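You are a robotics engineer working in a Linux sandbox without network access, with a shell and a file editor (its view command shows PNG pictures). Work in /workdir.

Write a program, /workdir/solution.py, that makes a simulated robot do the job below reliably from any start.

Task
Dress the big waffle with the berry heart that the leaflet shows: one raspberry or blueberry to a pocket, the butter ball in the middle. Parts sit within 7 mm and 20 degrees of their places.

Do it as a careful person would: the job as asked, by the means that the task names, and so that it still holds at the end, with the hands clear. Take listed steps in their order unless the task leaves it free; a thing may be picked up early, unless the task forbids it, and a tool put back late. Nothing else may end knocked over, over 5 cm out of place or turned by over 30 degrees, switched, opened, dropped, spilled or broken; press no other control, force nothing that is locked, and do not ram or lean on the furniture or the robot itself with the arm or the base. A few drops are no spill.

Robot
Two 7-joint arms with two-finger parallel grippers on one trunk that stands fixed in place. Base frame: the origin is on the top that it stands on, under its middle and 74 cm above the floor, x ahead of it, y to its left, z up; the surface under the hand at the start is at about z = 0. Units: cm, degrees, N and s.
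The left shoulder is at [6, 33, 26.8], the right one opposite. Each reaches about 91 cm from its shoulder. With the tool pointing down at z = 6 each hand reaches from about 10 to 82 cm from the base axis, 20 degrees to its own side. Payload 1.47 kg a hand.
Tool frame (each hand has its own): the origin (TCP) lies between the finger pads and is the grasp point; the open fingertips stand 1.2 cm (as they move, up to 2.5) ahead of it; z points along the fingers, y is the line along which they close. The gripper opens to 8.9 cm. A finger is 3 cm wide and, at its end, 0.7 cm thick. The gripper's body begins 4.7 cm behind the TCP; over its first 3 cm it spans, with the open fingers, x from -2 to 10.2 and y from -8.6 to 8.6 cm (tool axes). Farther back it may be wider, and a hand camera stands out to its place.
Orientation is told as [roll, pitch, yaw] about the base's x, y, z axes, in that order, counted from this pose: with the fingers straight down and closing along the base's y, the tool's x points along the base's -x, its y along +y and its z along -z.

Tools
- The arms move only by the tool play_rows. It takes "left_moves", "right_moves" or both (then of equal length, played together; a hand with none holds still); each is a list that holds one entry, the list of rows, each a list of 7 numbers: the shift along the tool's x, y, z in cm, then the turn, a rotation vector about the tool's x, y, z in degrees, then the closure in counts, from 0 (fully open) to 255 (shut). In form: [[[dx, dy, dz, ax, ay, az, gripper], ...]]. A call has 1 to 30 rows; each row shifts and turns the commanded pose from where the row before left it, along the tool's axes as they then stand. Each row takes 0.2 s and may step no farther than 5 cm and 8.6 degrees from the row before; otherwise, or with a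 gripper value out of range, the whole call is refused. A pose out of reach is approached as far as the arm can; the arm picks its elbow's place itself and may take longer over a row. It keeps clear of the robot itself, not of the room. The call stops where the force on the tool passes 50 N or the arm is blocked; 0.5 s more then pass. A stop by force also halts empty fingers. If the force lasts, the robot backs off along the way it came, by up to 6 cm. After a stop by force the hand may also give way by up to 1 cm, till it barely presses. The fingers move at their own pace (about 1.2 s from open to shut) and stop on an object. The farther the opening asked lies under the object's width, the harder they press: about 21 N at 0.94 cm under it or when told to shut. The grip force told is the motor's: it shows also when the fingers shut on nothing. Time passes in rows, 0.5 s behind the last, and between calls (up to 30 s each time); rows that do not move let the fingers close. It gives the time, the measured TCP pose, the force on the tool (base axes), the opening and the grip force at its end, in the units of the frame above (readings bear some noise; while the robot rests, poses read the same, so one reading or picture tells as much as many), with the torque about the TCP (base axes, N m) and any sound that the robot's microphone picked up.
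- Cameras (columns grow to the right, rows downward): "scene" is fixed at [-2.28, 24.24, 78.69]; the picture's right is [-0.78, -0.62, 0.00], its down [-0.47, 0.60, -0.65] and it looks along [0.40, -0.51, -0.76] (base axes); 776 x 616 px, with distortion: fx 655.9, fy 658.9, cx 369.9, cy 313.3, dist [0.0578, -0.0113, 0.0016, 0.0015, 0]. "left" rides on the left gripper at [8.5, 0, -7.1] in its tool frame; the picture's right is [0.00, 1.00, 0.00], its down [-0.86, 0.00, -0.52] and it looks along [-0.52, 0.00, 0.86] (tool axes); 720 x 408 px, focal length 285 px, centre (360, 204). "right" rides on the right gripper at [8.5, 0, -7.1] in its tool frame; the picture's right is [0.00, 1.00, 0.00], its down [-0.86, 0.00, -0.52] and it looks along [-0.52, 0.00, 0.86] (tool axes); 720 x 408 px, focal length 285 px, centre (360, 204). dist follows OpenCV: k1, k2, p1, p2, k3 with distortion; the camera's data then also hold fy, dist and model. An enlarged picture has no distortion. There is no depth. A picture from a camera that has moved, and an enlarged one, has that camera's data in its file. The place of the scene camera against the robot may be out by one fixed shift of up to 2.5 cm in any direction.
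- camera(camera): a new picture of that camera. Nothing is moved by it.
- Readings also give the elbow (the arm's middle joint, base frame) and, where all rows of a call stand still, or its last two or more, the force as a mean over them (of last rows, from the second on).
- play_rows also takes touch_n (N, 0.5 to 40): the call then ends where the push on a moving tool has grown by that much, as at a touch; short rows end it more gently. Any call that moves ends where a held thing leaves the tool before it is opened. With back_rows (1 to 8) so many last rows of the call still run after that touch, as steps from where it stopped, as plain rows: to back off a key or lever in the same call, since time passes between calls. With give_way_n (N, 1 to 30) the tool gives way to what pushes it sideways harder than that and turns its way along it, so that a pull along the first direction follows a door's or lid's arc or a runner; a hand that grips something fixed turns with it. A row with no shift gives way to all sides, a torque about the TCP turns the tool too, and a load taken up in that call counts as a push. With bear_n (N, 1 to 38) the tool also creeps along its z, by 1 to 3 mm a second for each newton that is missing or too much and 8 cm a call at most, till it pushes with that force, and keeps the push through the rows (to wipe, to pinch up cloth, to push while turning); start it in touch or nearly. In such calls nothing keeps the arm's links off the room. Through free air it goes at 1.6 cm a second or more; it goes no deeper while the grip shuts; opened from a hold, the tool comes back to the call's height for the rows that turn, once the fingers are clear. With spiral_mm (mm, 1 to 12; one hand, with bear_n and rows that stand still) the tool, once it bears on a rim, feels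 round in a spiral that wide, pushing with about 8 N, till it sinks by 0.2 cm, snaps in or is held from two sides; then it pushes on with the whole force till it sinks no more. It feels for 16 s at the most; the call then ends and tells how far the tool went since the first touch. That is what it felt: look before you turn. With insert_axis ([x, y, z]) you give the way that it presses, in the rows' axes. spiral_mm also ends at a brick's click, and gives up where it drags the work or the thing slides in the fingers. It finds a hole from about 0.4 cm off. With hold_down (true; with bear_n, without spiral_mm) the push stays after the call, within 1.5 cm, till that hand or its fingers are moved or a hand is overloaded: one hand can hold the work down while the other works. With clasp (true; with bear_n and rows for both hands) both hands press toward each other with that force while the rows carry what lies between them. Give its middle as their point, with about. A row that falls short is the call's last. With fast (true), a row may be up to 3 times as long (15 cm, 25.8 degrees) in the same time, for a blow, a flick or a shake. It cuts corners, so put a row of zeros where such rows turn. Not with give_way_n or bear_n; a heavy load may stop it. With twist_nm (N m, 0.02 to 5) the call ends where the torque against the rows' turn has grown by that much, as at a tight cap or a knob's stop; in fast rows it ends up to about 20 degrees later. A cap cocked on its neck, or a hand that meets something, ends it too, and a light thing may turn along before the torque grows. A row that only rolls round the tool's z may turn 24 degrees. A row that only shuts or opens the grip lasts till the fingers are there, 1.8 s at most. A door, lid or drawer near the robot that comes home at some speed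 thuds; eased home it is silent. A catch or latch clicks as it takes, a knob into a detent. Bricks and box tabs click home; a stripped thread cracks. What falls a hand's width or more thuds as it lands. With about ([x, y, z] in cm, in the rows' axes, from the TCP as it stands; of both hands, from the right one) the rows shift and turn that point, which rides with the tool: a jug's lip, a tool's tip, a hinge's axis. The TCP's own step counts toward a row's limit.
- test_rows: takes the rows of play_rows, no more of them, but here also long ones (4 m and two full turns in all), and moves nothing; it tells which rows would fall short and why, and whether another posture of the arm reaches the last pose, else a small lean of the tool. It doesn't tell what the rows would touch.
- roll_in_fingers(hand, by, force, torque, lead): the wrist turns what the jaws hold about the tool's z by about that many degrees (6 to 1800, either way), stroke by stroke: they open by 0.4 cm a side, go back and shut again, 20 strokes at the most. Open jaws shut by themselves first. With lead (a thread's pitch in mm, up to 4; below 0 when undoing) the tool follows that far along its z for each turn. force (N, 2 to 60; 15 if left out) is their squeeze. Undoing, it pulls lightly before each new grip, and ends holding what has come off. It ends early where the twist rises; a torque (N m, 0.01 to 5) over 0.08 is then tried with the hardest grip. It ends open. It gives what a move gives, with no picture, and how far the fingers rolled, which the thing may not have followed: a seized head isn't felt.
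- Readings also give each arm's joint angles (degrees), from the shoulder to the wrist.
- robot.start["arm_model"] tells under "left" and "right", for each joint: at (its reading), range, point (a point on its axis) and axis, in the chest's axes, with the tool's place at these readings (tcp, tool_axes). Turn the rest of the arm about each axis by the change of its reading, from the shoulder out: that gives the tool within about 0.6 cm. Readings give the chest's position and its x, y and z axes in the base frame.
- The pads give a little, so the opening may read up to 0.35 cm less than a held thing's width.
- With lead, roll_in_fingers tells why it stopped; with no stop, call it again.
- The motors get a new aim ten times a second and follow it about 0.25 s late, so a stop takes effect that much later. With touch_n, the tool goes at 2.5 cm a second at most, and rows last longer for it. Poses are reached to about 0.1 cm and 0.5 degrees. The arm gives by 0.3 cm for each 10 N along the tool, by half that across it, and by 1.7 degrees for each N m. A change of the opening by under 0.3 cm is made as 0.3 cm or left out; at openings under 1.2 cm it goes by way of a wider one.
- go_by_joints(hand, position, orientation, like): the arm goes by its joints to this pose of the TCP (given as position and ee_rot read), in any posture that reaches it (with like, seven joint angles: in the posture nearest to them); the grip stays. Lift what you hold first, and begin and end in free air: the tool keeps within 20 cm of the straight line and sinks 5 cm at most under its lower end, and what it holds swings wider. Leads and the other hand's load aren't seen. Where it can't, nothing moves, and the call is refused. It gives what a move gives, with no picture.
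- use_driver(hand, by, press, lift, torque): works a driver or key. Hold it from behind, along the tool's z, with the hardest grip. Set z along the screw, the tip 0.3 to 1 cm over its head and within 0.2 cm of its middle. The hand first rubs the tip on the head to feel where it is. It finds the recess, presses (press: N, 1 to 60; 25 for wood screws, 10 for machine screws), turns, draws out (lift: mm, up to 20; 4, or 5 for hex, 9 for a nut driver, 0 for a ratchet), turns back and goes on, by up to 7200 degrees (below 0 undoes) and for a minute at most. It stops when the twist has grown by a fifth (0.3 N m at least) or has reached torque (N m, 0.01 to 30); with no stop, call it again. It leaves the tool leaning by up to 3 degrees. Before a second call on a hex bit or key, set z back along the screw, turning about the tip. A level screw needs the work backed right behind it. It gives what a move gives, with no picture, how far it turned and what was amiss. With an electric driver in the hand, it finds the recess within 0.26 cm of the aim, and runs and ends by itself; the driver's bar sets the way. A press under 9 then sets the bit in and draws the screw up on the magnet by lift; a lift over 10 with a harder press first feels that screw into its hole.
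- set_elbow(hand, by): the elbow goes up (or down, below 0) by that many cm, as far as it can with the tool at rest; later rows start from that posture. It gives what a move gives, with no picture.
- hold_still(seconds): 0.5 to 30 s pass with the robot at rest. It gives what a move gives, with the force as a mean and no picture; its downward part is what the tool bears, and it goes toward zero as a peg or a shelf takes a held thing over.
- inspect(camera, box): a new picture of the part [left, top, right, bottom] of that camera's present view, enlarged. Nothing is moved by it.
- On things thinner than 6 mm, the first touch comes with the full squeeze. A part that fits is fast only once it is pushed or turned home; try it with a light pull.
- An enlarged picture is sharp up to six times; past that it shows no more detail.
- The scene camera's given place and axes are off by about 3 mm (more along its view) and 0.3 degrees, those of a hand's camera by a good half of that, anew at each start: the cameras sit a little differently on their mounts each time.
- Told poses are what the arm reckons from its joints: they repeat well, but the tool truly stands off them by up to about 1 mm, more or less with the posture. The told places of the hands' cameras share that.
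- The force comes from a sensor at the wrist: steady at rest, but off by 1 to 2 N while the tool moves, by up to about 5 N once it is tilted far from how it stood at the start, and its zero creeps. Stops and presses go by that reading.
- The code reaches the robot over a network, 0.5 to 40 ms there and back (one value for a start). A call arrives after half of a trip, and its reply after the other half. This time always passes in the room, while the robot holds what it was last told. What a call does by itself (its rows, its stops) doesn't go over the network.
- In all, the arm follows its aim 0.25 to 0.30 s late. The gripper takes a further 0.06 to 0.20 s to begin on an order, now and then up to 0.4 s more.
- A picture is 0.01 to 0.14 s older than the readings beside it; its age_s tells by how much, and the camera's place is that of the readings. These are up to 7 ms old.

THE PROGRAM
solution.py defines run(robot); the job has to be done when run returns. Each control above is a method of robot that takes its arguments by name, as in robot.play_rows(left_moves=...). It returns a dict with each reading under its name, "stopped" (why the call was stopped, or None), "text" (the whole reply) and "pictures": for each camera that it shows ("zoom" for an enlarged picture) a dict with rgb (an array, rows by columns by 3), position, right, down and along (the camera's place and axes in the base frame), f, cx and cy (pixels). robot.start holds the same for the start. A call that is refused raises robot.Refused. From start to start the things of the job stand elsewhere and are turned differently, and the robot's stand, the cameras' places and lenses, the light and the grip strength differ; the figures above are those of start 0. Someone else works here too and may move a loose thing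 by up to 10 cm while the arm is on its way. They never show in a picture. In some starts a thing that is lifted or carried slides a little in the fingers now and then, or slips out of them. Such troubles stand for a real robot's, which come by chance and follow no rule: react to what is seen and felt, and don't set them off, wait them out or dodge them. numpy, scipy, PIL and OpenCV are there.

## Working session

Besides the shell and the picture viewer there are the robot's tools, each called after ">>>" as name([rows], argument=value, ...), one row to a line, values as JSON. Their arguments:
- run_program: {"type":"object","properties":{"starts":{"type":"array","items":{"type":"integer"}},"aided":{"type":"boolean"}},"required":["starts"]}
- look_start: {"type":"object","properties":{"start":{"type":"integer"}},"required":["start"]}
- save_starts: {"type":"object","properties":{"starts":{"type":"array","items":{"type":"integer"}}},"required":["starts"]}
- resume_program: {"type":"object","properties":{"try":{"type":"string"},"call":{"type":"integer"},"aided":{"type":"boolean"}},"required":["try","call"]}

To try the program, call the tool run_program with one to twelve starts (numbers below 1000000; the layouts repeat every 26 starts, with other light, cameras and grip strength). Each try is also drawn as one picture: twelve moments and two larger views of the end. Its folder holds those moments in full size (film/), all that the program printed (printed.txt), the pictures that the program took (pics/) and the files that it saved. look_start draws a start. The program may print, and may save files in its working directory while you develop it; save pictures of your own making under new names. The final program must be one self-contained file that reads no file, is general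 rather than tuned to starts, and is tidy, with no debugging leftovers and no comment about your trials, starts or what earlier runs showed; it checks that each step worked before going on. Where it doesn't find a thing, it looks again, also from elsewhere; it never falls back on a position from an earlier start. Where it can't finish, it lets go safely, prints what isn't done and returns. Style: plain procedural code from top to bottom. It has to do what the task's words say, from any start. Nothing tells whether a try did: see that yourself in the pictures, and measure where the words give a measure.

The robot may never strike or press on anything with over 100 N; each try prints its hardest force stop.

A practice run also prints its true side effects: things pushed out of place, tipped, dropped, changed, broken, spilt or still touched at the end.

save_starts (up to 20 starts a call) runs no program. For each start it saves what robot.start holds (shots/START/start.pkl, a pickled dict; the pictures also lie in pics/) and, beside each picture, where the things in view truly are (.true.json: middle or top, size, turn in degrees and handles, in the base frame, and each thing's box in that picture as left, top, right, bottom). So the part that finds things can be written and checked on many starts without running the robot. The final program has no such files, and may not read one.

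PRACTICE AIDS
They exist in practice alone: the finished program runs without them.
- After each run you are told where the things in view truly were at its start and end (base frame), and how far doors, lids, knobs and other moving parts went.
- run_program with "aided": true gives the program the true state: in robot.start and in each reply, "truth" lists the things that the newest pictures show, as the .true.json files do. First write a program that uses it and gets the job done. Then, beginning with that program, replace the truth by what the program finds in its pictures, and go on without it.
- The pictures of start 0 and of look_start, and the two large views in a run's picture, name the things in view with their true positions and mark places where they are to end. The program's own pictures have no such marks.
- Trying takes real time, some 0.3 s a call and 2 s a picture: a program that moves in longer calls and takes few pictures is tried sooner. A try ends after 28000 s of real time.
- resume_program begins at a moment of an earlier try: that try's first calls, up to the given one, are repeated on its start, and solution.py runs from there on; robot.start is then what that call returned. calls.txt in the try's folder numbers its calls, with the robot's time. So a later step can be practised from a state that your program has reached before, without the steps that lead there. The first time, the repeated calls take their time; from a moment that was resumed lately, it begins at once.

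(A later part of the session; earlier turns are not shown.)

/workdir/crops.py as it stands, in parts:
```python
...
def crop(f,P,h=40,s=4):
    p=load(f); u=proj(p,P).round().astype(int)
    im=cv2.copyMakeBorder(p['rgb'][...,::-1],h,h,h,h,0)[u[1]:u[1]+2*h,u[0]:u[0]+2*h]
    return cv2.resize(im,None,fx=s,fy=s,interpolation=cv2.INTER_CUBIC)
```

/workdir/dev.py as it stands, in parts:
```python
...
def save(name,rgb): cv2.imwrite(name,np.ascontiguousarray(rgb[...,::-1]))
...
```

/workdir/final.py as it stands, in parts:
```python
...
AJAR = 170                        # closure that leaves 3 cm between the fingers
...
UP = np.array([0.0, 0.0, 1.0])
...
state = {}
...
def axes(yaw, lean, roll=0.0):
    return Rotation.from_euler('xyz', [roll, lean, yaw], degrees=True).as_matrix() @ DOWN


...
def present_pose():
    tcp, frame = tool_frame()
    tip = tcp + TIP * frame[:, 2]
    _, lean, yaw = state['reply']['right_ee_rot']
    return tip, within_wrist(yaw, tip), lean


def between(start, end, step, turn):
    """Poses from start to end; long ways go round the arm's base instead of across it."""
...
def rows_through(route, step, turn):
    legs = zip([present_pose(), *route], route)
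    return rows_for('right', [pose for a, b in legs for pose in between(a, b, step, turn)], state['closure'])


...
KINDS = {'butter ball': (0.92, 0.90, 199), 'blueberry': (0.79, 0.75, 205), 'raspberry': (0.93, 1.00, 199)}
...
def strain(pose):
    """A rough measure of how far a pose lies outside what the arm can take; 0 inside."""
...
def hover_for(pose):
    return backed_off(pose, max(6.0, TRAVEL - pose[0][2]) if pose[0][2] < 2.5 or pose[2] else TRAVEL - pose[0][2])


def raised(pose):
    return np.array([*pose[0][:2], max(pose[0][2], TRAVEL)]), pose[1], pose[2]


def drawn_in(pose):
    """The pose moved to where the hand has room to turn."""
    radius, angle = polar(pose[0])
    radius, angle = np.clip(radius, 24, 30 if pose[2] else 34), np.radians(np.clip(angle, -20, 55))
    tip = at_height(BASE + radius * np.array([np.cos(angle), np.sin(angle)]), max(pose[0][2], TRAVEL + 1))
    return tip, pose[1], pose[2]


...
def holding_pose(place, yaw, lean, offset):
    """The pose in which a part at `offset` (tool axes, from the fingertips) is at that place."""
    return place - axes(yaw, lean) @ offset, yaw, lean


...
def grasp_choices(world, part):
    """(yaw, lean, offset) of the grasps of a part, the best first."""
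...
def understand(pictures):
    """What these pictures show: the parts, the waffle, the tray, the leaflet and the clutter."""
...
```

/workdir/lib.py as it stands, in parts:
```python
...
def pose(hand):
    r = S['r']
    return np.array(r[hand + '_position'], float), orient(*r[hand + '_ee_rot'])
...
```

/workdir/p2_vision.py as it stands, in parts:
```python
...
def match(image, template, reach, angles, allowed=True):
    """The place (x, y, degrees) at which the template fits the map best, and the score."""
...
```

```bash
cd /workdir && cat > t15.py <<'E'
import sys, json, glob, pickle, numpy as np
from PIL import Image
import final
from final import *
np.set_printoptions(suppress=True, precision=3, linewidth=200)
def load(d):
    log = pickle.load(open(d + '/log.pkl', 'rb'))
    js = sorted(glob.glob(d + '/pics/*_right.json'), key=lambda s: int(s.split('/')[-1].split('_')[0]))[1:]
    out = []
    for (name, truth, r), j in zip(log, js):
        c = json.load(open(j)); c['rgb'] = np.array(Image.open(j[:-4] + 'png').convert('RGB'))
        roll, lean, yaw = r['right_ee_rot']
        out.append((c, np.array(r['right_position']), axes(yaw, lean, roll), truth))
    return out
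for d in sorted(glob.glob('runs/039_*')):
    L = load(d)[:9]
    truth = {}
    for c, p, F, T in L:
        for t in T or []:
            if t['name'] in KINDS: truth[tuple(t['centre'])] = t['name']
    P = np.array(list(truth))
    A = np.vstack([np.c_[F, np.eye(3)[:, :2]] for c, p, F, T in L]); b = np.concatenate([c['position'] - p for c, p, F, T in L])
    sol = np.linalg.lstsq(A, b, rcond=None)[0]
    print(d, 'mount', sol[:3], 'shift', sol[3:], 'res', np.abs(A @ sol - b).max())
    for mode in ('told', 'rigid'):
        state.clear(); state['mount'] = np.zeros(6)
        pics = []
        c0, p0, F0, _ = L[0]
        m = (c0['position'] - p0) @ F0; M = F0.T @ np.array([c0['right'], c0['down'], c0['along']]).T
        for c, p, F, T in L:
            c = dict(c)
            if mode == 'rigid':
                c['position'] = p + F @ m; c['right'], c['down'], c['along'] = (F @ M).T
            pics.append(c)
        w = understand(pics)
        e = np.array([P[np.linalg.norm(P - q['at'], axis=1).argmin()] - q['at'] for q in w['parts']])
        print('  ', mode, len(w['parts']), 'mean', e.mean(0), 'sd', e.std(0), 'waffle', w['waffle'], 'err', state['mount'], 'm', m + M @ state['mount'][:3] if mode == 'rigid' else '')
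E
python3 t15.py
```

```text
runs/039_start115 mount [ 8.525  0.004 -7.195] shift [-0.105 -0.137] res 0.05032767829321294
   told 16 mean [0.129 0.12  0.016] sd [0.027 0.033 0.023] waffle [ 30.743 -36.109   0.184] err [-0.148 -0.222  0.382 -0.173  0.006 -0.072] m 
   rigid 16 mean [0.016 0.007 0.016] sd [0.031 0.035 0.023] waffle [ 30.855 -36.015   0.184] err [-0.031 -0.09   0.434 -0.1   -0.045 -0.086] m [ 8.504 -0.162 -6.752]
runs/039_start120 mount [ 8.524  0.004 -7.169] shift [-0.053 -0.141] res 0.039558654730981926
   told 16 mean [0.082 0.166 0.016] sd [0.024 0.02  0.023] waffle [ 35.722 -21.118   0.093] err [-0.124 -0.027  0.384  0.028 -0.083  0.123] m 
   rigid 16 mean [0.069 0.044 0.016] sd [0.022 0.038 0.023] waffle [ 35.759 -21.023   0.115] err [-0.002  0.042  0.361  0.095 -0.033  0.015] m [ 8.341 -0.139 -6.875]
runs/039_start27 mount [ 8.535 -0.002 -7.186] shift [ 0.076 -0.146] res 0.038249417334996316
   told 16 mean [-0.066  0.152  0.016] sd [0.034 0.026 0.023] waffle [ 30.925 -36.147   0.218] err [-0.04  -0.001 -0.256  0.159  0.003  0.058] m 
   rigid 16 mean [ 0.015 -0.006  0.016] sd [0.051 0.043 0.023] waffle [ 30.89  -35.951   0.285] err [ 0.136 -0.028 -0.249  0.175  0.06  -0.012] m [ 8.623 -0.031 -7.379]
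runs/039_start34 mount [ 8.527 -0.009 -7.191] shift [-0.18   0.032] res 0.0312879129524779
   told 16 mean [ 0.262 -0.018  0.016] sd [0.028 0.027 0.023] waffle [ 30.597 -36.002   0.14 ] err [ 0.144 -0.011 -0.114  0.062  0.102 -0.052] m 
   rigid 16 mean [0.016 0.009 0.016] sd [0.029 0.028 0.023] waffle [ 30.847 -36.003   0.101] err [ 0.108  0.158 -0.006 -0.074  0.178  0.003] m [ 8.588  0.113 -7.272]
runs/039_start40 mount [ 8.52   0.007 -7.153] shift [-0.062  0.112] res 0.037967944203883164
   told 16 mean [ 0.063 -0.106  0.016] sd [0.032 0.019 0.023] waffle [ 35.796 -40.851  -0.102] err [-0.067  0.055 -0.11   0.042 -0.013  0.159] m 
   rigid 16 mean [0.032 0.006 0.016] sd [0.042 0.049 0.023] waffle [ 35.818 -40.998  -0.009] err [-0.157  0.148 -0.123  0.125  0.015  0.105] m [ 8.525 -0.05  -7.313]
runs/039_start43 mount [ 8.523 -0.003 -7.149] shift [-0.118 -0.039] res 0.04010458884937851
   told 16 mean [0.12  0.093 0.016] sd [0.024 0.039 0.023] waffle [ 35.753 -21.07    0.029] err [ 0.157  0.067  0.001 -0.014  0.006 -0.044] m 
   rigid 16 mean [-0.002  0.065  0.016] sd [0.023 0.038 0.023] waffle [ 35.839 -21.035   0.044] err [ 0.192  0.173  0.045 -0.011  0.001  0.068] m [ 8.477  0.16  -7.168]
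```

```bash
cd /workdir && cat > t16.py <<'E'
import glob, json, numpy as np
from PIL import Image
ims = []
for d in sorted(glob.glob('runs/039_*')):
    js = sorted(glob.glob(d + '/pics/*_right.json'), key=lambda s: int(s.split('/')[-1].split('_')[0]))
    j = js[2]; print(d, json.load(open(j))['f'])
    im = Image.open(j[:-4] + 'png').convert('RGB').crop((290, 215, 430, 300)).resize((560, 340), Image.BICUBIC)
    a = np.array(im); a[:, 280] = (255, 0, 0); a[100, :] = (255, 0, 0)
    ims.append(a)
Image.fromarray(np.vstack([np.hstack(ims[:3]), np.hstack(ims[3:])])).save('v/fingers.png')
E
python3 t16.py
```

```text
runs/039_start115 285.2
runs/039_start120 285.2
runs/039_start27 285.2
runs/039_start34 285.2
runs/039_start40 285.2
runs/039_start43 285.2
```

View /workdir/v/fingers.png

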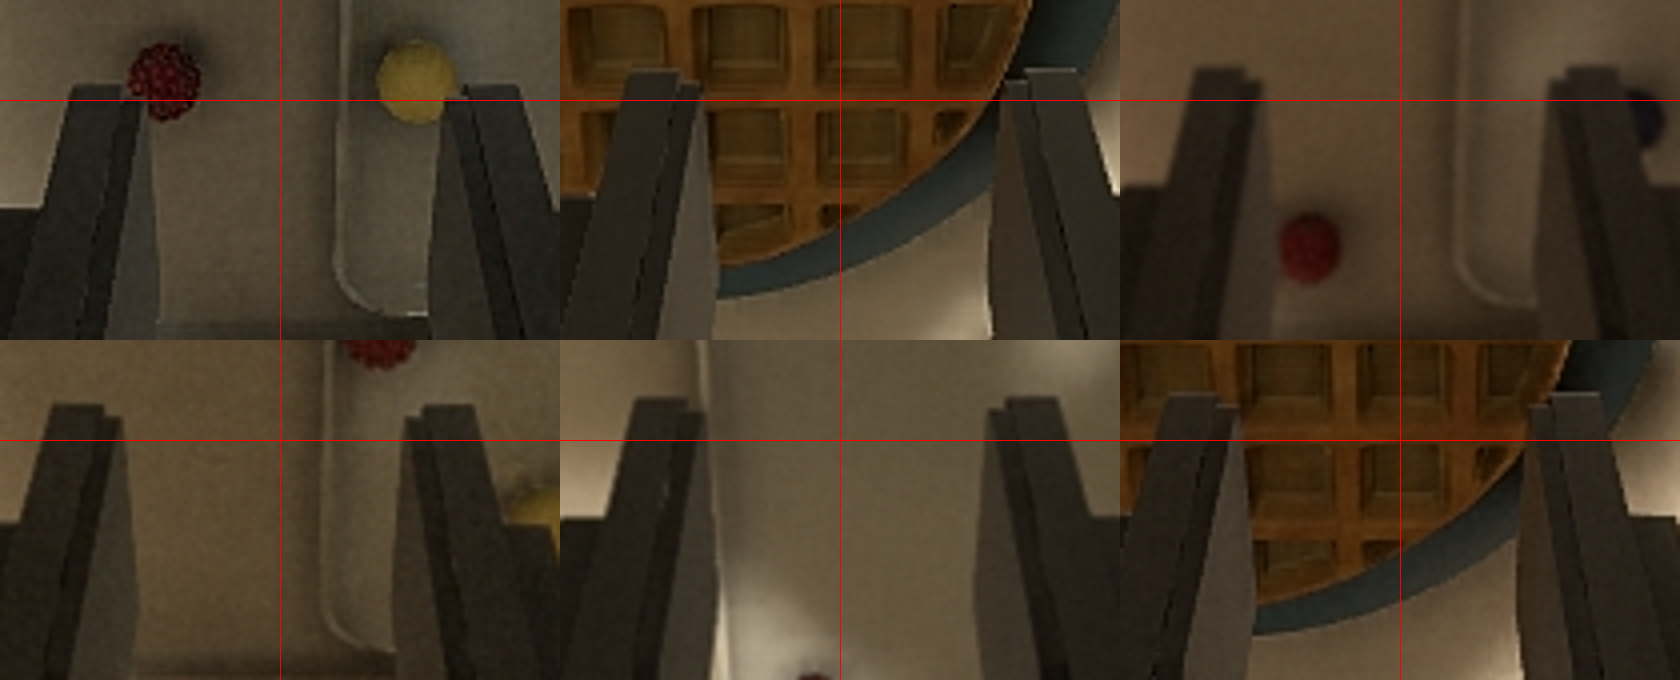

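```bash
cd /workdir && awk '/t=2[2-9][0-9]|t=3[0-2][0-9]/{p=1} /t=3[3-9][0-9]/{p=0} p' runs/039_start120/log.txt | cut -c1-230 | head -50; echo ------; grep -n -B4 -A2 "False" runs/039_start27/log.txt | cut -c1-200 | head -60; echo -----;  grep -n -B4 -A2 "False" runs/039_start43/log.txt | cut -c1-200 | head -40
```

```text
t=228 PICK blueberry [46.55  5.96  1.15] -> True [-0.02 -0.   -0.16] gf 2.3 open 1.52 tests 28
   held [-0.02 -0.   -0.16] -> [-0.1  -0.   -0.16] TRUE [ 0.01 -0.03 -0.16] tilt 0 gf 2.4 open 1.52
   creep 0.03  [ 38.51 -23.8    3.38] yaw 0 lean 0 err [-0.   -0.03 -0.02] F [-0.3, 0.1, 0.2]
   pinpoint blueberry [ 38.53 -23.8    3.15] -> [ 38.5  -24.     3.15] TRUE [38.5, -23.8, 3.2] d=[-0.    0.2   0.05] tilt=0
t=239 PUT blueberry (1, -1) True waffle [ 35.82 -21.11   0.12]
   pinpoint blueberry [51.03  2.05  1.15] -> [51.08  2.03  1.15] TRUE [51.1, 2.2, 1.2] d=[0.02 0.17 0.05] tilt=0
   STOPPED t=248.9 stopped in row 11 (right hand): the force on the tool changed by as much as was asked; the commanded pose now lies on the row's line, as far along as the tool got [51.15, 2.12, 3.63] [-0.3, 0.0, 0.7] 2.92 0.1
   creep 0.25  [51.08  2.03  0.93] yaw -37 lean 0 err [0.07 0.09 0.22] F [-0.3, 0.0, 0.7]
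   grip False 2.92 0.1
   pinpoint blueberry [51.08  2.03  1.15] -> [51.03  1.98  1.15] TRUE [51.1, 2.1, 1.2] d=[0.07 0.12 0.05] tilt=0
   STOPPED t=272.1 stopped in row 11 (right hand): the force on the tool changed by as much as was asked; the commanded pose now lies on the row's line, as far along as the tool got [51.12, 1.94, 3.67] [0.0, -0.6, 0.8] 2.92 0.1
   creep 0.28  [51.03  1.98  0.93] yaw -22 lean 0 err [ 0.08 -0.04  0.26] F [0.0, -0.6, 0.8]
   grip False 2.95 0.0
   pinpoint blueberry [51.03  1.98  1.15] -> [50.96  1.85  1.15] TRUE [51.0, 2.0, 1.2] d=[0.04 0.15 0.05] tilt=0
   STOPPED t=295.3 stopped in row 11 (right hand): the force on the tool changed by as much as was asked; the commanded pose now lies on the row's line, as far along as the tool got [50.16, 1.56, 3.65] [-0.1, -0.3, 0.4] 2.95 0.0
   creep 0.25  [50.22  1.54  0.93] yaw 23 lean 0 err [-0.07  0.03  0.24] F [-0.1, -0.3, 0.4]
   grip True 1.55 1.3
t=300 PICK blueberry [50.96  1.85  1.15] -> True [-0.84 -0.    0.06] gf 1.9 open 1.55 tests 39
   held [-0.84 -0.    0.06] -> [-0.96 -0.    0.06] TRUE [-1.    0.01 -0.01] tilt 0 gf 1.6 open 1.55
   creep 0.09  [ 32.33 -21.13   3.38] yaw 0 lean 0 err [-0.05 -0.01  0.07] F [-0.1, 0.1, 0.3]
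   pinpoint blueberry [ 33.17 -21.13   3.15] -> [ 33.27 -21.25   3.15] TRUE [33.2, -21.1, 3.2] d=[-0.07  0.15  0.05] tilt=0
t=311 PUT blueberry (-1, 0) True waffle [ 35.87 -21.14  -0.32]
   pinpoint raspberry [ 14.11 -10.91   1.  ] -> [ 14.16 -10.96   1.  ] TRUE [14.2, -10.8, 1.0] d=[0.04 0.16 0.  ] tilt=0
   creep 0.06  [ 14.16 -10.96   0.78] yaw -35 lean 0 err [ 0.03  0.03 -0.03] F [-0.3, 0.0, 0.2]
   grip True 1.73 1.7
t=324 PICK raspberry [ 14.16 -10.96   1.  ] -> True [ 0.01 -0.   -0.23] gf 1.4 open 1.73 tests 44
   held [ 0.01 -0.   -0.23] -> [ 0.13 -0.   -0.23] TRUE [ 0.04  0.05 -0.28] tilt 0 gf 1.5 open 1.73
   creep 0.10  [ 38.54 -21.18   3.38] yaw -0 lean 0 err [0.04 0.08 0.06] F [-0.1, -0.2, -0.2]
   pinpoint raspberry [ 38.53 -21.18   3.4 ] -> [ 38.43 -21.26   3.4 ] TRUE [38.5, -21.1, 3.4] d=[0.07 0.16 0.  ] tilt=0
------
46-t=185 PICK blueberry [ 41.89 -10.23   1.15] -> True [ 0.07 -0.   -0.21] gf 2.9 open 1.55 tests 28
47-   held [ 0.07 -0.   -0.21] -> [ 0.23  0.   -0.21] TRUE [ 0.12  0.01 -0.24] tilt 0 gf 3.1 open 1.55
48-   creep 0.09  [ 28.09 -36.1    3.38] yaw 180 lean 0 err [0.07 0.   0.06] F [0.1, -0.1, 0.3]
49-   pinpoint blueberry [ 28.16 -36.1    3.15] -> None TRUE [28.3, -36.2, 3.2] d=[ 0.14 -0.1   0.05] tilt=2
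50:t=201 PUT blueberry (-1, 0) False waffle [ 30.86 -36.08   0.44]
51-t=228 WORLD 9 pics 16 parts 6 seated; waffle [ 30.92 -36.14   0.12] tray [32.8 -7.2  0.5] leaflet [ 50.4 -23.4   0. ] mount [-0.04 -0.   -0.26  0.16  0.    0.06] clutter 1417
52-   pinpoint raspberry [ 13.84 -24.3    1.  ] -> [ 13.84 -24.27   1.  ] TRUE [13.8, -24.1, 1.0] d=[-0.04  0.17  0.  ] tilt=0
--
55-t=249 PICK raspberry [ 13.84 -24.27   1.  ] -> True [ 0.02  0.   -0.17] gf 2.6 open 1.76 tests 45
56-   creep 0.04  [ 28.82 -19.25   0.93] yaw -69 lean -12 err [-0.02  0.04  0.01] F [0.0, -0.4, 0.4]
57-   pinpoint raspberry [ 28.8 -19.2   1. ] -> [ 28.78 -19.17   1.  ] TRUE [28.7, -19.1, 1.0] d=[-0.08  0.07  0.  ] tilt=0
58-t=260 SET raspberry [ 28.78 -19.17   1.  ] True tests 47
59:t=260 PICK raspberry [  2.08 -11.73   1.  ] -> False None gf 0.1 open 2.24 tests 197
60-t=285 WORLD 9 pics 16 parts 6 seated; waffle [ 30.92 -36.13   0.13] tray [32.8 -7.2  0.5] leaflet [ 50.4 -23.8   1. ] mount [-0.04 -0.   -0.26  0.16  0.    0.06] clutter 1390
61-   pinpoint raspberry [  2.13 -11.7    1.  ] -> [  2.06 -11.7    1.  ] TRUE [2.0, -11.6, 1.0] d=[-0.06  0.1   0.  ] tilt=0
--
98-   creep 0.12  [ 33.68 -41.6    3.38] yaw -90 lean 0 err [-0.11  0.02 -0.04] F [0.0, -0.2, 0.2]
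99-   pinpoint raspberry [ 33.68 -41.59   3.4 ] -> [ 33.65 -41.59   3.4 ] TRUE [33.6, -41.4, 3.4] d=[-0.05  0.19  0.  ] tilt=0
100-t=417 PUT raspberry (1, -2) True waffle [ 30.96 -36.2    0.15]
101-   pinpoint raspberry [6.77 4.65 1.  ] -> None TRUE [6.6, 5.0, 1.0] d=[-0.17  0.35  0.  ] tilt=0
102:t=423 PICK raspberry [6.77 4.65 1.  ] -> False None gf 0.0 open 3.0 tests 230
103-t=448 WORLD 9 pics 16 parts 11 seated; waffle [ 30.95 -36.13   0.06] tray [32.8 -7.2  0.5] leaflet [ 50.4 -23.8   1. ] mount [-0.04 -0.   -0.26  0.16  0.    0.06] clutter 1355
104-   pinpoint raspberry [6.57 4.91 1.  ] -> [6.67 4.83 1.  ] TRUE [6.6, 5.0, 1.0] d=[-0.07  0.17  0.  ] tilt=0
-----
154-   creep 0.08  [19.05 -7.22  0.78] yaw -27 lean 0 err [ 0.03 -0.07  0.02] F [-0.1, 0.2, -0.3]
155-   grip True 1.73 3.0
156-t=549 PICK raspberry [19.05 -7.22  1.  ] -> True [ 0.05  0.   -0.2 ] gf 2.5 open 1.73 tests 98
157-   held [ 0.05  0.   -0.2 ] -> [-0.07  0.   -0.2 ] TRUE [-0.04 -0.06 -0.23] tilt 0 gf 2.4 open 1.73
158:t=556 PUT raspberry (-2, 0) False waffle [ 35.68 -21.08   0.22]
159-t=582 WORLD 9 pics 15 parts 15 seated; waffle [ 35.74 -21.07   0.38] tray [37.6  8.  -0.5] leaflet [55.  -8.2  0. ] mount [ 0.16  0.07  0.   -0.01  0.01 -0.04] clutter 1595
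160-   held [ 0.05  0.   -0.2 ] -> [-0.11  0.   -0.2 ] TRUE [-0.06  0.03 -0.23] tilt 0 gf 2.6 open 1.73
```

```bash
cd /workdir && grep -n "False" runs/039_start115/log.txt | head -3; sed -n 1,14p runs/039_start115/log.txt | cut -c1-200; grep -n " 2[56][0-9]\.[0-9]" runs/039_start27/calls.txt | head -20 | cut -c1-150; sed -n 55,70p runs/039_start115/calls.txt | cut -c1-150; sed -n 59,66p runs/039_start27/log.txt | cut -c1-200
```

```text
11:t=68 PICK blueberry [ 14.79 -30.96   0.75] -> False None gf 0.1 open 2.31 tests 141
13:t=97 PICK blueberry [ 14.83 -30.86   0.75] -> False None gf 0.1 open 2.92 tests 277
15:t=129 PICK blueberry [ 14.81 -30.94   0.75] -> False None gf 0.0 open 2.92 tests 413
t=39 WORLD 9 pics 16 parts 0 seated; waffle [ 30.74 -36.11   0.18] tray [32.8 -7.2  0.5] leaflet [ 50. -23.   0.] mount [-0.15 -0.22  0.38 -0.17  0.01 -0.07] clutter 1347
t=39 WORLD 9 pics 16 parts 0 seated; waffle [ 30.74 -36.11   0.18] tray [32.8 -7.2  0.5] leaflet [ 50. -23.   0.] mount [-0.15 -0.22  0.38 -0.17  0.01 -0.07] clutter 1347
   pinpoint butter ball [ 40.28 -12.8    1.3 ] -> [ 40.28 -12.78   1.3 ] TRUE [40.4, -12.7, 1.3] d=[0.12 0.08 0.  ] tilt=0
   creep 0.09  [ 40.27 -11.98   1.08] yaw 91 lean 0 err [ 0.03 -0.03 -0.08] F [0.0, 0.1, -0.1]
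   grip True 1.81 3.8
t=57 PICK butter ball [ 40.28 -12.78   1.3 ] -> True [ 0.78  0.   -0.18] gf 3.9 open 1.81 tests 3
   held [ 0.78  0.   -0.18] -> [ 0.82  0.   -0.18] TRUE [ 0.68 -0.03 -0.16] tilt 0 gf 4.3 open 1.81
   creep 0.12  [ 30.73 -35.27   3.38] yaw 90 lean 0 err [ 0.11 -0.01  0.05] F [-0.2, 0.2, -0.1]
   pinpoint butter ball [ 30.73 -36.06   3.3 ] -> [ 30.71 -36.08   3.3 ] TRUE [30.8, -36.0, 3.3] d=[0.09 0.08 0.  ] tilt=0
t=68 PUT butter ball (0, 0) True waffle [ 30.73 -36.06   0.41]
t=68 PICK blueberry [ 14.79 -30.96   0.75] -> False None gf 0.1 open 2.31 tests 141
t=97 WORLD 9 pics 16 parts 1 seated; waffle [ 30.73 -36.11   0.18] tray [32.8 -7.2  0.5] leaflet [ 50. -23.   0.] mount [-0.15 -0.22  0.38 -0.17  0.01 -0.07] clutter 1386
t=97 PICK blueberry [ 14.83 -30.86   0.75] -> False None gf 0.1 open 2.92 tests 277
t=129 WORLD 9 pics 16 parts 1 seated; waffle [ 30.74 -36.12   0.2 ] tray [32.8 -7.2  0.5] leaflet [ 50. -23.   0.] mount [-0.15 -0.22  0.38 -0.17  0.01 -0.07] clutter 1410
201:201 250.8 s play_rows
202:202 253.6 s play_rows
203:203 256.3 s play_rows
204:204 257.3 s play_rows
205:205 258.9 s play_rows
206:206 260.0 s play_rows
207:207 260.0 s camera
208:208 260.1 s test_rows
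209:209 260.1 s test_rows
210:210 260.1 s test_rows
211:211 260.2 s test_rows
212:212 260.2 s test_rows
213:213 260.2 s test_rows
214:214 260.2 s test_rows
215:215 260.2 s test_rows
216:216 260.2 s test_rows
217:217 260.2 s test_rows
218:218 260.2 s test_rows
219:219 260.2 s test_rows
220:220 260.2 s test_rows
55 68.8 s test_rows
56 68.8 s test_rows
57 68.9 s test_rows
58 68.9 s test_rows
59 68.9 s test_rows
60 69.0 s test_rows
61 69.0 s test_rows
62 69.0 s test_rows
63 69.0 s test_rows
64 69.0 s test_rows
65 69.1 s test_rows
66 69.1 s test_rows
67 69.1 s test_rows
68 69.2 s test_rows
69 69.2 s test_rows
70 69.2 s test_rows
t=260 PICK raspberry [  2.08 -11.73   1.  ] -> False None gf 0.1 open 2.24 tests 197
t=285 WORLD 9 pics 16 parts 6 seated; waffle [ 30.92 -36.13   0.13] tray [32.8 -7.2  0.5] leaflet [ 50.4 -23.8   1. ] mount [-0.04 -0.   -0.26  0.16  0.    0.06] clutter 1390
   pinpoint raspberry [  2.13 -11.7    1.  ] -> [  2.06 -11.7    1.  ] TRUE [2.0, -11.6, 1.0] d=[-0.06  0.1   0.  ] tilt=0
   creep 0.06  [  2.06 -11.7    0.78] yaw 70 lean 0 err [ 0.03 -0.05  0.02] F [0.0, -0.1, 0.3]
   grip True 1.72 1.9
t=302 PICK raspberry [  2.06 -11.7    1.  ] -> True [-0.04  0.   -0.21] gf 2.2 open 1.72 tests 206
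   held [-0.04  0.   -0.21] -> [-0.24 -0.   -0.21] TRUE [-0.13 -0.01 -0.21] tilt 0 gf 2.1 open 1.72
   creep 0.03  [ 33.58 -36.07   3.38] yaw 0 lean 0 err [ 0.02 -0.    0.02] F [-1.0, -0.4, 0.5]
```

```bash
cd /workdir && cat > probe_route.py <<'E'

np.set_printoptions(suppress=True, precision=2, linewidth=200)
def run(robot):
    state.update(reply=robot.hold_still(seconds=0.5), closure=AJAR, mount=np.zeros(6))
    print(present_pose(), state['reply']['right_joint angles'])
    at = np.array([14.85, -30.85, 0.75]) if state['reply']['clock'] < 100 else np.array([2.06, -11.7, 1.0])
    part = {'kind': 'blueberry' if at[2] < 0.9 else 'raspberry', 'at': at, 'axis': UP}
    world = {'waffle': np.array([30.85, -36, 0]), 'tray': np.array([32.8, -7.2, 0.5]), 'leaflet': np.array([50, -23, 0.]), 'clutter': np.zeros((0, 3)), 'parts': [part]}
    for yaw, lean, offset in grasp_choices(world, part)[:14]:
        grasp = holding_pose(at, yaw, lean, offset)
        start, goal = present_pose(), hover_for(grasp)
        level = [(drawn_in(pose)[0], pose[1], 0.0) for pose in (start, goal)]
        route = [raised(start), drawn_in(start), *level, drawn_in(goal), raised(goal), goal, grasp]
        counts = np.cumsum([len(between(a, b, 14, 45)) for a, b in zip([start, *route], route)])
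        text = robot.test_rows(right_moves=[rows_through(route, 14, 45)])['text']
        print('yaw %.0f lean %.0f' % (yaw, lean), offset, 'strain %.2f' % strain(grasp), counts, text.split('\n')[0][:260])
E
cat final.py probe_route.py > solution.py
```

```text
(no output)
```

>>> resume_program(try="runs/039_start115", call=56)

```text
start 115: the program ran to its end; ended at 70 s after 15 calls; force stops 0; side effects: none; picture: runs/040_start115/film.png
truly, at the start (base frame, cm): raspberry middle [25.5, -6.1, 1.4], turned -11.0 degrees; raspberry middle [39.1, -6.4, 1.4], turned -116.0 degrees; raspberry middle [40.3, -2.7, 1.4], turned -2.0 degrees; blueberry middle [26.6, -1.5, 1.2], turned 93.0 degrees; raspberry middle [13.2, -3.1, 1.0], turned 128.0 degrees; blueberry middle [44.9, -2.7, 1.2], turned -54.0 degrees; raspberry middle [14.7, -24.1, 1.0], turned 4.0 degrees; raspberry middle [9.2, -20.4, 1.0], turned -98.0 degrees; blueberry middle [36.6, -21.2, 0.8], turned 80.0 degrees; butter ball middle [40.4, -12.7, 1.3], turned -100.0 degrees; blueberry middle [14.9, -30.8, 0.8], turned 30.0 degrees; raspberry middle [19.8, -3.0, 1.4], turned 39.0 degrees; raspberry middle [0.4, -16.2, 1.0], turned -41.0 degrees; blueberry middle [29.4, -17.9, 0.8], turned -1.0 degrees; raspberry middle [46.5, -25.7, 1.0], turned 26.0 degrees; raspberry middle [40.7, -18.9, 1.0], turned -89.0 degrees
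truly, at the end (base frame, cm): raspberry middle [25.5, -6.1, 1.4], turned -11.0 degrees; raspberry middle [39.1, -6.4, 1.4], turned -116.0 degrees; raspberry middle [40.3, -2.7, 1.4], turned -2.0 degrees; blueberry middle [26.6, -1.5, 1.2], turned 92.0 degrees; raspberry middle [13.2, -3.1, 1.0], turned 128.0 degrees; blueberry middle [44.9, -2.7, 1.2], turned -54.0 degrees; raspberry middle [14.7, -24.1, 1.0], turned 4.0 degrees; raspberry middle [9.2, -20.4, 1.0], turned -98.0 degrees; blueberry middle [36.6, -21.2, 0.8], turned 80.0 degrees; butter ball middle [30.8, -36.0, 3.3], turned -98.0 degrees; blueberry middle [14.9, -30.8, 0.8], turned 30.0 degrees; raspberry middle [19.8, -3.0, 1.4], turned 39.0 degrees; raspberry middle [0.4, -16.2, 1.0], turned -41.0 degrees; blueberry middle [29.4, -17.9, 0.8], turned -1.0 degrees; raspberry middle [46.5, -25.7, 1.0], turned 26.0 degrees; raspberry middle [40.7, -18.9, 1.0], turned -89.0 degrees
st pose from here)
yaw 149 lean -12 [ 0.    0.   -0.22] strain 1.29 [1 2 3 5 6 7 8 9] right hand would fall short: row 7, 8, 9 (row 7: the arm would meet the robot's body; short by 5.1 cm and 0.0 degrees; no clear posture reaches the last pose from here)
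yaw -16 lean 53 [-0.86  0.   -0.2 ] strain 0.00 [ 1  2  3  6  8  9 10 11] right hand would fall short: row 11 (row 11: the arm would meet the robot's body; short by 2.2 cm and 0.0 degrees; no clear posture reaches the last pose from here)
yaw -46 lean 45 [-0.83  0.   -0.22] strain 0.52 [ 1  2  3  7  8  9 10 11] right hand would fall short: row 11 (row 11: the arm would meet the robot's body; short by 4.5 cm and 0.0 degrees; no clear posture reaches the last pose from here)
yaw -1 lean 53 [-0.86  0.   -0.2 ] strain 0.00 [ 1  2  3  6  8  9 10 11] right hand would fall short: row 11 (row 11: the arm would meet the robot's body; short by 1.5 cm and 0.0 degrees; no clear posture reaches the last pose from here; it does with the tool turned by [-7.0, -10.0, 8.0] degrees about the base axes)
yaw -46 lean 15 [ 0.    0.   -0.22] strain 2.30 [ 1  2  3  7  8  9 10 11] right hand would fall short: row 9, 10, 11 (row 9: the arm would meet the robot's body; short by 4.5 cm and 0.0 degrees; no clear posture reaches the last pose from here)
yaw -31 lean 45 [-0.83  0.   -0.22] strain 0.85 [ 1  2  3  6  7  8  9 10] right hand would fall short: row 10 (row 10: the arm would meet the robot's body; short by 3.4 cm and 0.0 degrees; no clear posture reaches the last pose from here)
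yaw 59 lean 53 [-0.86  0.   -0.2 ] strain 0.00 [ 1  2  3  5  7  8  9 10] right hand would fall short: row 10 (row 10: the arm would meet the robot's body; short by 2.4 cm and 0.0 degrees; no clear posture reaches the last pose from here)
yaw -31 lean 15 [ 0.    0.   -0.22] strain 2.49 [ 1  2  3  6  7  8  9 10] right hand would fall short: row 8, 9, 10 (row 8: the arm would meet the robot's body; short by 3.4 cm and 0.0 degrees; no clear posture reaches the last pose from here)
yaw -46 lean 30 [-0.62  0.   -0.22] strain 1.51 [ 1  2  3  7  8  9 10 11] right hand would fall short: row 9, 10, 11 (row 9: the arm would meet the robot's body; short by 4.7 cm and 0.0 degrees; no clear posture reaches the last pose from here)
yaw 74 lean 53 [-0.86  0.   -0.2 ] strain 0.00 [ 1  2  3  5  7  8  9 10] right hand would fall short: row 10 (row 10: the arm would meet the robot's body; short by 3.2 cm and 0.0 degrees; no clear posture reaches the last pose from here)
```

>>> resume_program(try="runs/039_start27", call=207)

```text
start 27: the program ran to its end; ended at 261 s after 15 calls; force stops 0; side effects: none; picture: runs/041_start27/film.png
truly, at the start (base frame, cm): raspberry middle [26.3, -6.1, 1.4], turned -29.0 degrees; raspberry middle [34.1, -19.9, 1.0], turned 109.0 degrees; raspberry middle [13.8, -24.1, 1.0], turned -50.0 degrees; blueberry middle [25.1, -21.0, 0.8], turned -120.0 degrees; raspberry middle [2.0, -11.6, 1.0], turned -39.0 degrees; blueberry middle [12.3, -12.0, 0.8], turned 36.0 degrees; raspberry middle [6.6, 5.0, 1.0], turned 113.0 degrees; raspberry middle [46.4, -6.0, 1.4], turned 143.0 degrees; blueberry middle [11.0, -5.4, 0.8], turned 28.0 degrees; butter ball middle [41.2, -1.3, 1.3], turned 117.0 degrees; blueberry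 middle [41.9, -10.1, 1.2], turned 123.0 degrees; raspberry middle [22.1, -11.6, 1.4], turned -90.0 degrees; raspberry middle [47.0, -9.9, 1.4], turned -52.0 degrees; blueberry middle [34.2, -10.8, 1.2], turned -43.0 degrees; raspberry middle [46.3, -18.6, 1.0], turned 160.0 degrees; raspberry middle [46.5, -22.6, 1.0], turned 122.0 degrees
truly, at the end (base frame, cm): raspberry middle [26.3, -6.1, 1.4], turned -28.0 degrees; raspberry middle [34.1, -19.9, 1.0], turned 109.0 degrees; raspberry middle [28.7, -19.1, 1.0], turned -46.0 degrees; blueberry middle [30.9, -38.9, 3.2], turned -1.0 degrees; raspberry middle [2.0, -11.6, 1.0], turned -39.0 degrees; blueberry middle [31.0, -33.3, 3.2], turned -19.0 degrees; raspberry middle [6.6, 5.0, 1.0], turned 113.0 degrees; raspberry middle [46.4, -6.0, 1.4], turned 143.0 degrees; blueberry middle [33.6, -33.4, 3.2], turned 7.0 degrees; butter ball middle [30.9, -35.9, 3.3], turned 122.0 degrees; blueberry middle [28.3, -36.2, 3.2], turned -32.0 degrees; raspberry middle [22.1, -11.6, 1.4], turned -90.0 degrees; raspberry middle [47.0, -9.9, 1.4], turned -52.0 degrees; blueberry middle [33.6, -38.9, 3.2], turned -36.0 degrees; raspberry middle [46.3, -18.6, 1.0], turned 160.0 degrees; raspberry middle [46.5, -22.6, 1.0], turned 122.0 degrees
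end (1 is at the shoulder); short by 0.2 cm and 4.0 degrees; another posture of the arm reaches the last pose)
yaw 55 lean 0 [ 0.    0.   -0.22] strain 0.00 [ 1  2  3  6  7  9 10 11] right hand would fall short: row 3, 4, 5 (row 3: joint 5 at its end (1 is at the shoulder); short by 0.2 cm and 4.0 degrees; no clear posture reaches the last pose from here; it does with the tool turned by [-15.0, -3.0, 0.0] degrees about the base axes)
yaw 70 lean 0 [ 0.    0.   -0.22] strain 0.00 [ 1  2  3  7  8 10 11 12] right hand would fall short: row 3, 4, 5 (row 3: joint 5 at its end (1 is at the shoulder); short by 0.2 cm and 4.0 degrees; no clear posture reaches the last pose from here; it does with the tool turned by [-5.0, -14.0, 0.0] degrees about the base axes)
yaw 85 lean 0 [ 0.    0.   -0.22] strain 0.00 [ 1  2  3  7  8 10 11 12] right hand would fall short: row 3, 4, 5 (row 3: joint 5 at its end (1 is at the shoulder); short by 0.2 cm and 4.0 degrees; another posture of the arm reaches the last pose)
yaw 100 lean 0 [ 0.    0.   -0.22] strain 0.00 [ 1  2  3  7  8 10 11 12] right hand would fall short: row 3, 4, 5 (row 3: joint 5 at its end (1 is at the shoulder); short by 0.2 cm and 4.0 degrees; another posture of the arm reaches the last pose)
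yaw -20 lean 0 [ 0.8   0.   -0.22] strain 0.02 [ 1  2  3  5  6  8  9 10] right hand would fall short: row 3, 4, 5, 10 (row 3: joint 5 at its end (1 is at the shoulder); short by 0.2 cm and 4.0 degrees; another posture of the arm reaches the last pose)
yaw 115 lean 0 [ 0.    0.   -0.22] strain 0.00 [ 1  2  3  8  9 11 12 13] right hand would fall short: row 3, 4, 5 (row 3: joint 5 at its end (1 is at the shoulder); short by 0.2 cm and 4.0 degrees; another posture of the arm reaches the last pose)
yaw -5 lean 0 [ 0.8   0.   -0.22] strain 0.00 [ 1  2  3  5  6  8  9 10] right hand would fall short: row 3, 4, 10 (row 3: joint 5 at its end (1 is at the shoulder); short by 0.2 cm and 4.0 degrees; another posture of the arm reaches the last pose)
yaw 130 lean 0 [ 0.    0.   -0.22] strain 0.00 [ 1  2  3  8  9 11 12 13] right hand would fall short: row 3, 4, 5 (row 3: joint 5 at its end (1 is at the shoulder); short by 0.2 cm and 4.0 degrees; another posture of the arm reaches the last pose)
yaw 10 lean 0 [-0.8   0.   -0.22] strain 0.06 [ 1  2  3  5  6  8  9 10] right hand would fall short: row 3, 4 (row 3: joint 5 at its end (1 is at the shoulder); short by 0.2 cm and 4.0 degrees; another posture of the arm reaches the last pose)
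```

```bash
cd /workdir && cat runs/040_start115/printed.txt | cut -c1-260 | head -6; cat runs/041_start27/printed.txt | cut -c1-260 | head -3; python3 - <<'E'
import pickle
s = pickle.load(open('shots/0/start.pkl','rb'))
print(s['arm_model']['right']['range'])
E
cat probe_base.py; cat runs/038*/printed.txt | cut -c1-200 | head -40
```

```text
(array([ 30.72, -35.32,   7.44]), np.float64(90.40000000000002), 0.5) [-89.7, 29.7, 102.1, 145.9, 139.2, -48.8, -46.6]
yaw 179 lean -12 [ 0.    0.   -0.22] strain 0.00 [1 2 3 5 6 7 8 9] right hand would fall short: row 7, 8, 9 (row 7: the arm would meet the robot's body; short by 4.2 cm and 0.0 degrees; no clear posture reaches the last pose from here)
yaw 194 lean -12 [ 0.    0.   -0.22] strain 0.00 [ 1  2  3  6  7  8  9 10] right hand would fall short: row 8, 9, 10 (row 8: the arm would meet the robot's body; short by 4.1 cm and 0.0 degrees; no clear posture reaches the last pose from here)
yaw 164 lean -12 [ 0.    0.   -0.22] strain 0.17 [1 2 3 5 6 7 8 9] right hand would fall short: row 7, 8, 9 (row 7: the arm would meet the robot's body; short by 4.8 cm and 0.0 degrees; no clear posture reaches the last pose from here)
yaw -31 lean 53 [-0.86  0.   -0.2 ] strain 0.00 [ 1  2  3  6  8  9 10 11] right hand would fall short: row 11 (row 11: the arm would meet the robot's body; short by 2.8 cm and 0.0 degrees; no clear posture reaches the last pose from here)
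yaw 149 lean -12 [ 0.    0.   -0.22] strain 1.29 [1 2 3 5 6 7 8 9] right hand would fall short: row 7, 8, 9 (row 7: the arm would meet the robot's body; short by 5.1 cm and 0.0 degrees; no clear posture reaches the last pose from here)
(array([ 28.37, -18.04,   7.3 ]), np.float64(-69.1), -11.8) [-100.0, -8.9, 144.7, 134.4, 171.8, -43.5, 120.1]
yaw -5 lean 0 [ 0.    0.   -0.22] strain 0.00 [ 1  2  3  5  6  8  9 10] right hand would fall short: row 3, 4, 10 (row 3: joint 5 at its end (1 is at the shoulder); short by 0.2 cm and 4.0 degrees; another posture of the arm reaches the last pose)
yaw 25 lean 0 [ 0.    0.   -0.22] strain 0.00 [ 1  2  3  6  7  9 10 11] right hand would fall short: row 3, 4 (row 3: joint 5 at its end (1 is at the shoulder); short by 0.2 cm and 4.0 degrees; no clear posture reaches the last pose from here; it does with the
[[-175.0, 175.0], [-116.0, 118.0], [-175.0, 175.0], [-3.0, 181.0], [-175.0, 175.0], [-95.0, 178.0], [-175.0, 175.0]]

def run(robot):
    import re
    state.update(reply=robot.start, closure=AJAR)
    out=open('log.txt','w')
    def P(*a): print(*a,file=out,flush=True)
    park_left_arm(robot); turn_wrist_outward(robot)
    move(robot,[HUB])
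    def test(route):
        rows=rows_through(route,14,45); t=robot.test_rows(right_moves=[rows])['text']
        if 'every row' in t: return 'ok'
        m=re.search(r'row (\d+): ([^;]*); short by ([\d.]+) cm and ([\d.]+)',t)
        return 'r%d:%s:%s'%(int(m[1])-len(rows),m[2].split()[-1],m[3]) if m else t[:200]
    for at in ([14.9,-30.8,.75],[10.6,-25.0,.75]):
        at=np.array(at); az=polar(at)[1]
        for rel,leans,alongs in ((0,(30,40,45,50,55),(-.6,-1.0)),(180,(-18,-22,-26,-30,-34),(.5,.9))):
            stage=(at_height(BASE+26*np.array([np.cos(np.radians(az)),np.sin(np.radians(az))]),12),az+rel,0)
            P(at,rel,move(robot,[stage]),state['reply']['right_joint angles'])
            for lean in leans:
                L=[]
                for along in alongs:
                  for d in (-12,0,12):
                    g=holding_pose(at,az+rel+d,lean,np.array([along,0,-.15]))
                    L.append(test([(stage[0],g[1],lean),backed_off(g,6),g]))
                  L.append('|')
                P('  lean',lean,' '.join(L))
```

```bash
cd /workdir && cat runs/038*/log.txt | cut -c1-200; for s in 6 8 10 11 12 14 19 23; do python3 - <<E
import json,glob,numpy as np
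T={}
for f in glob.glob('shots/$s/pics/*.true.json'):
    d=json.load(open(f)); d=d if isinstance(d,list) else d.get('things',d)
    for t in d:
        if 'centre' in t: T[tuple(t['centre'])]=t['name']
print($s,[(n[:4],c[:2],round(float(np.hypot(c[0]-6,c[1]+33)),1)) for c,n in T.items() if np.hypot(c[0]-6,c[1]+33)<14], len(T))
E
done
```

```text
[ 14.9  -30.8    0.75] 0 None [-79.9, 24.0, 108.8, 138.6, 151.4, -53.3, 34.8]
  lean 30 r0:body:3.9 r0:body:3.9 r0:body:3.9 | r0:body:4.0 r0:body:3.9 r0:body:4.1 |
  lean 40 r0:body:0.6 ok r0:body:0.4 | r0:body:2.4 r0:body:1.8 r0:body:2.1 |
  lean 45 ok ok ok | r0:body:1.9 r0:body:1.3 r0:body:1.6 |
  lean 50 ok ok ok | r0:body:1.6 ok r0:body:1.3 |
  lean 55 ok ok ok | r0:body:1.3 ok ok |
[ 14.9  -30.8    0.75] 180 None [-62.1, 62.0, 110.5, 144.9, 122.1, -78.1, -109.5]
  lean -18 r-1:body:1.7 r-1:body:2.1 r-1:body:2.1 | r-1:body:2.8 r-1:body:2.9 r-1:body:3.1 |
  lean -22 r0:body:3.9 r0:body:2.9 r0:body:3.4 | r0:body:4.9 r0:body:3.9 r0:body:4.4 |
  lean -26 r0:body:3.3 r0:body:2.4 r0:body:2.8 | r0:body:4.1 r0:body:3.3 r0:body:3.6 |
  lean -30 r0:body:2.8 r0:body:1.4 r0:body:2.4 | r0:body:3.4 r0:body:2.6 r0:body:3.0 |
  lean -34 r0:body:2.4 ok r0:body:1.9 | r0:body:2.9 r0:body:2.3 r0:body:2.6 |
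[ 10.6  -25.     0.75] 0 None [-41.4, 15.8, 111.6, 137.5, 160.9, -50.1, 23.2]
  lean 30 r0:body:3.5 r0:body:3.4 r0:body:3.4 | r0:body:3.9 r0:body:3.9 r0:body:4.0 |
  lean 40 ok ok ok | ok ok ok |
  lean 45 ok ok ok | ok ok ok |
  lean 50 ok ok ok | ok ok ok |
  lean 55 ok ok ok | ok ok ok |
[ 10.6  -25.     0.75] 180 None [-15.8, 61.8, 110.3, 144.6, 122.4, -78.0, -109.7]
  lean -18 r-1:body:1.4 r-1:body:1.7 r-1:body:1.9 | r-1:body:2.6 r-1:body:2.7 r-1:body:2.1 |
  lean -22 ok ok ok | r0:body:2.9 ok ok |
  lean -26 ok ok ok | r0:body:2.4 ok ok |
  lean -30 ok ok ok | ok ok ok |
  lean -34 ok ok ok | ok ok ok |
6 [('blue', (15.9, -29.6), 10.5)] 16
8 [('blue', (10.6, -25.0), 9.2)] 16
10 [('rasp', (10.5, -23.8), 10.2)] 16
11 [('rasp', (14.7, -24.1), 12.4), ('rasp', (9.2, -20.4), 13.0), ('blue', (14.9, -30.8), 9.2)] 16
12 [('rasp', (9.8, -23.4), 10.3)] 16
14 [('rasp', (15.3, -31.4), 9.4)] 16
19 [('rasp', (11.6, -23.9), 10.7), ('rasp', (7.5, -21.2), 11.9)] 16
23 [('rasp', (14.5, -26.8), 10.5)] 16
```

```bash
cd /workdir && cat > t17.py <<'E'
import re, sys, glob, numpy as np
for d in sorted(glob.glob(sys.argv[1])):
    rows = []
    for l in open(d + '/log.txt'):
        m = re.match(r'\s+held \[(.*?)\] -> (None|\[.*?\]) TRUE \[(.*?)\] tilt (\d+) gf ([\d.]+)', l)
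        if m:
            e, t = np.array(m[1].split(), float), np.array(m[3].split(), float)
            est = np.array(m[2].strip('[]').split(), float) if m[2] != 'None' else np.full(3, np.nan)
            rows.append([*(t - e), int(m[4]), float(m[5]), est[0] - t[0]])
    if rows:
        r = np.array(rows); print(d, len(r), 'dx', r[:, 0].min().round(2), r[:, 0].max().round(2), 'dz', r[:, 2].min().round(2), r[:, 2].max().round(2), 'tilt', r[:, 3].max(), 'gf', r[:, 4].min(), 'est-true', np.nanmin(r[:, 5]).round(2), np.nanmax(r[:, 5]).round(2))
E
python3 t17.py 'runs/039*'; ls runs | tr '\n' ' '
```

```text
runs/039_start115 1 dx -0.1 -0.1 dz 0.02 0.02 tilt 0.0 gf 4.3 est-true 0.14 0.14
runs/039_start120 16 dx -0.16 0.12 dz -0.09 0.02 tilt 1.0 gf 1.5 est-true -0.19 0.73
runs/039_start27 16 dx -0.19 0.21 dz -0.05 0.06 tilt 1.0 gf 1.8 est-true -0.51 0.27
runs/039_start34 16 dx -0.31 -0.05 dz -0.07 0.06 tilt 1.0 gf 1.6 est-true -0.31 0.39
runs/039_start40 16 dx -0.19 -0.04 dz -0.07 0.05 tilt 1.0 gf 2.0 est-true -0.32 0.42
runs/039_start43 17 dx -0.24 0.0 dz -0.07 0.07 tilt 1.0 gf 1.8 est-true -0.08 0.31
002_start1 004_start0 005_start0 006_start0 007_start0 008_start0 009_start0 010_start0 011_start11 012_start11 013_start0 014_start37 014_start43 015_start27 015_start32 015_start34 015_start36 015_start40 015_start44 015_start46 015_start51 016_start0 017_start0 018_start115 018_start120 019_start120 020_start0 021_start120 022_start120 023_start0 023_start115 023_start120 023_start2 024_start2 025_start2 026_start2 027_start120 027_start2 027_start3 028_start115 028_start120 028_start2 029_start115 030_start104 030_start115 030_start120 030_start2 031_start115 031_start2 032_start1 033_start1 034_start115 035_start115 036_start115 037_start0 037_start115 037_start120 037_start2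 038_start11 039_start115 039_start120 039_start27 039_start34 039_start40 039_start43 040_start115 041_start27 
```

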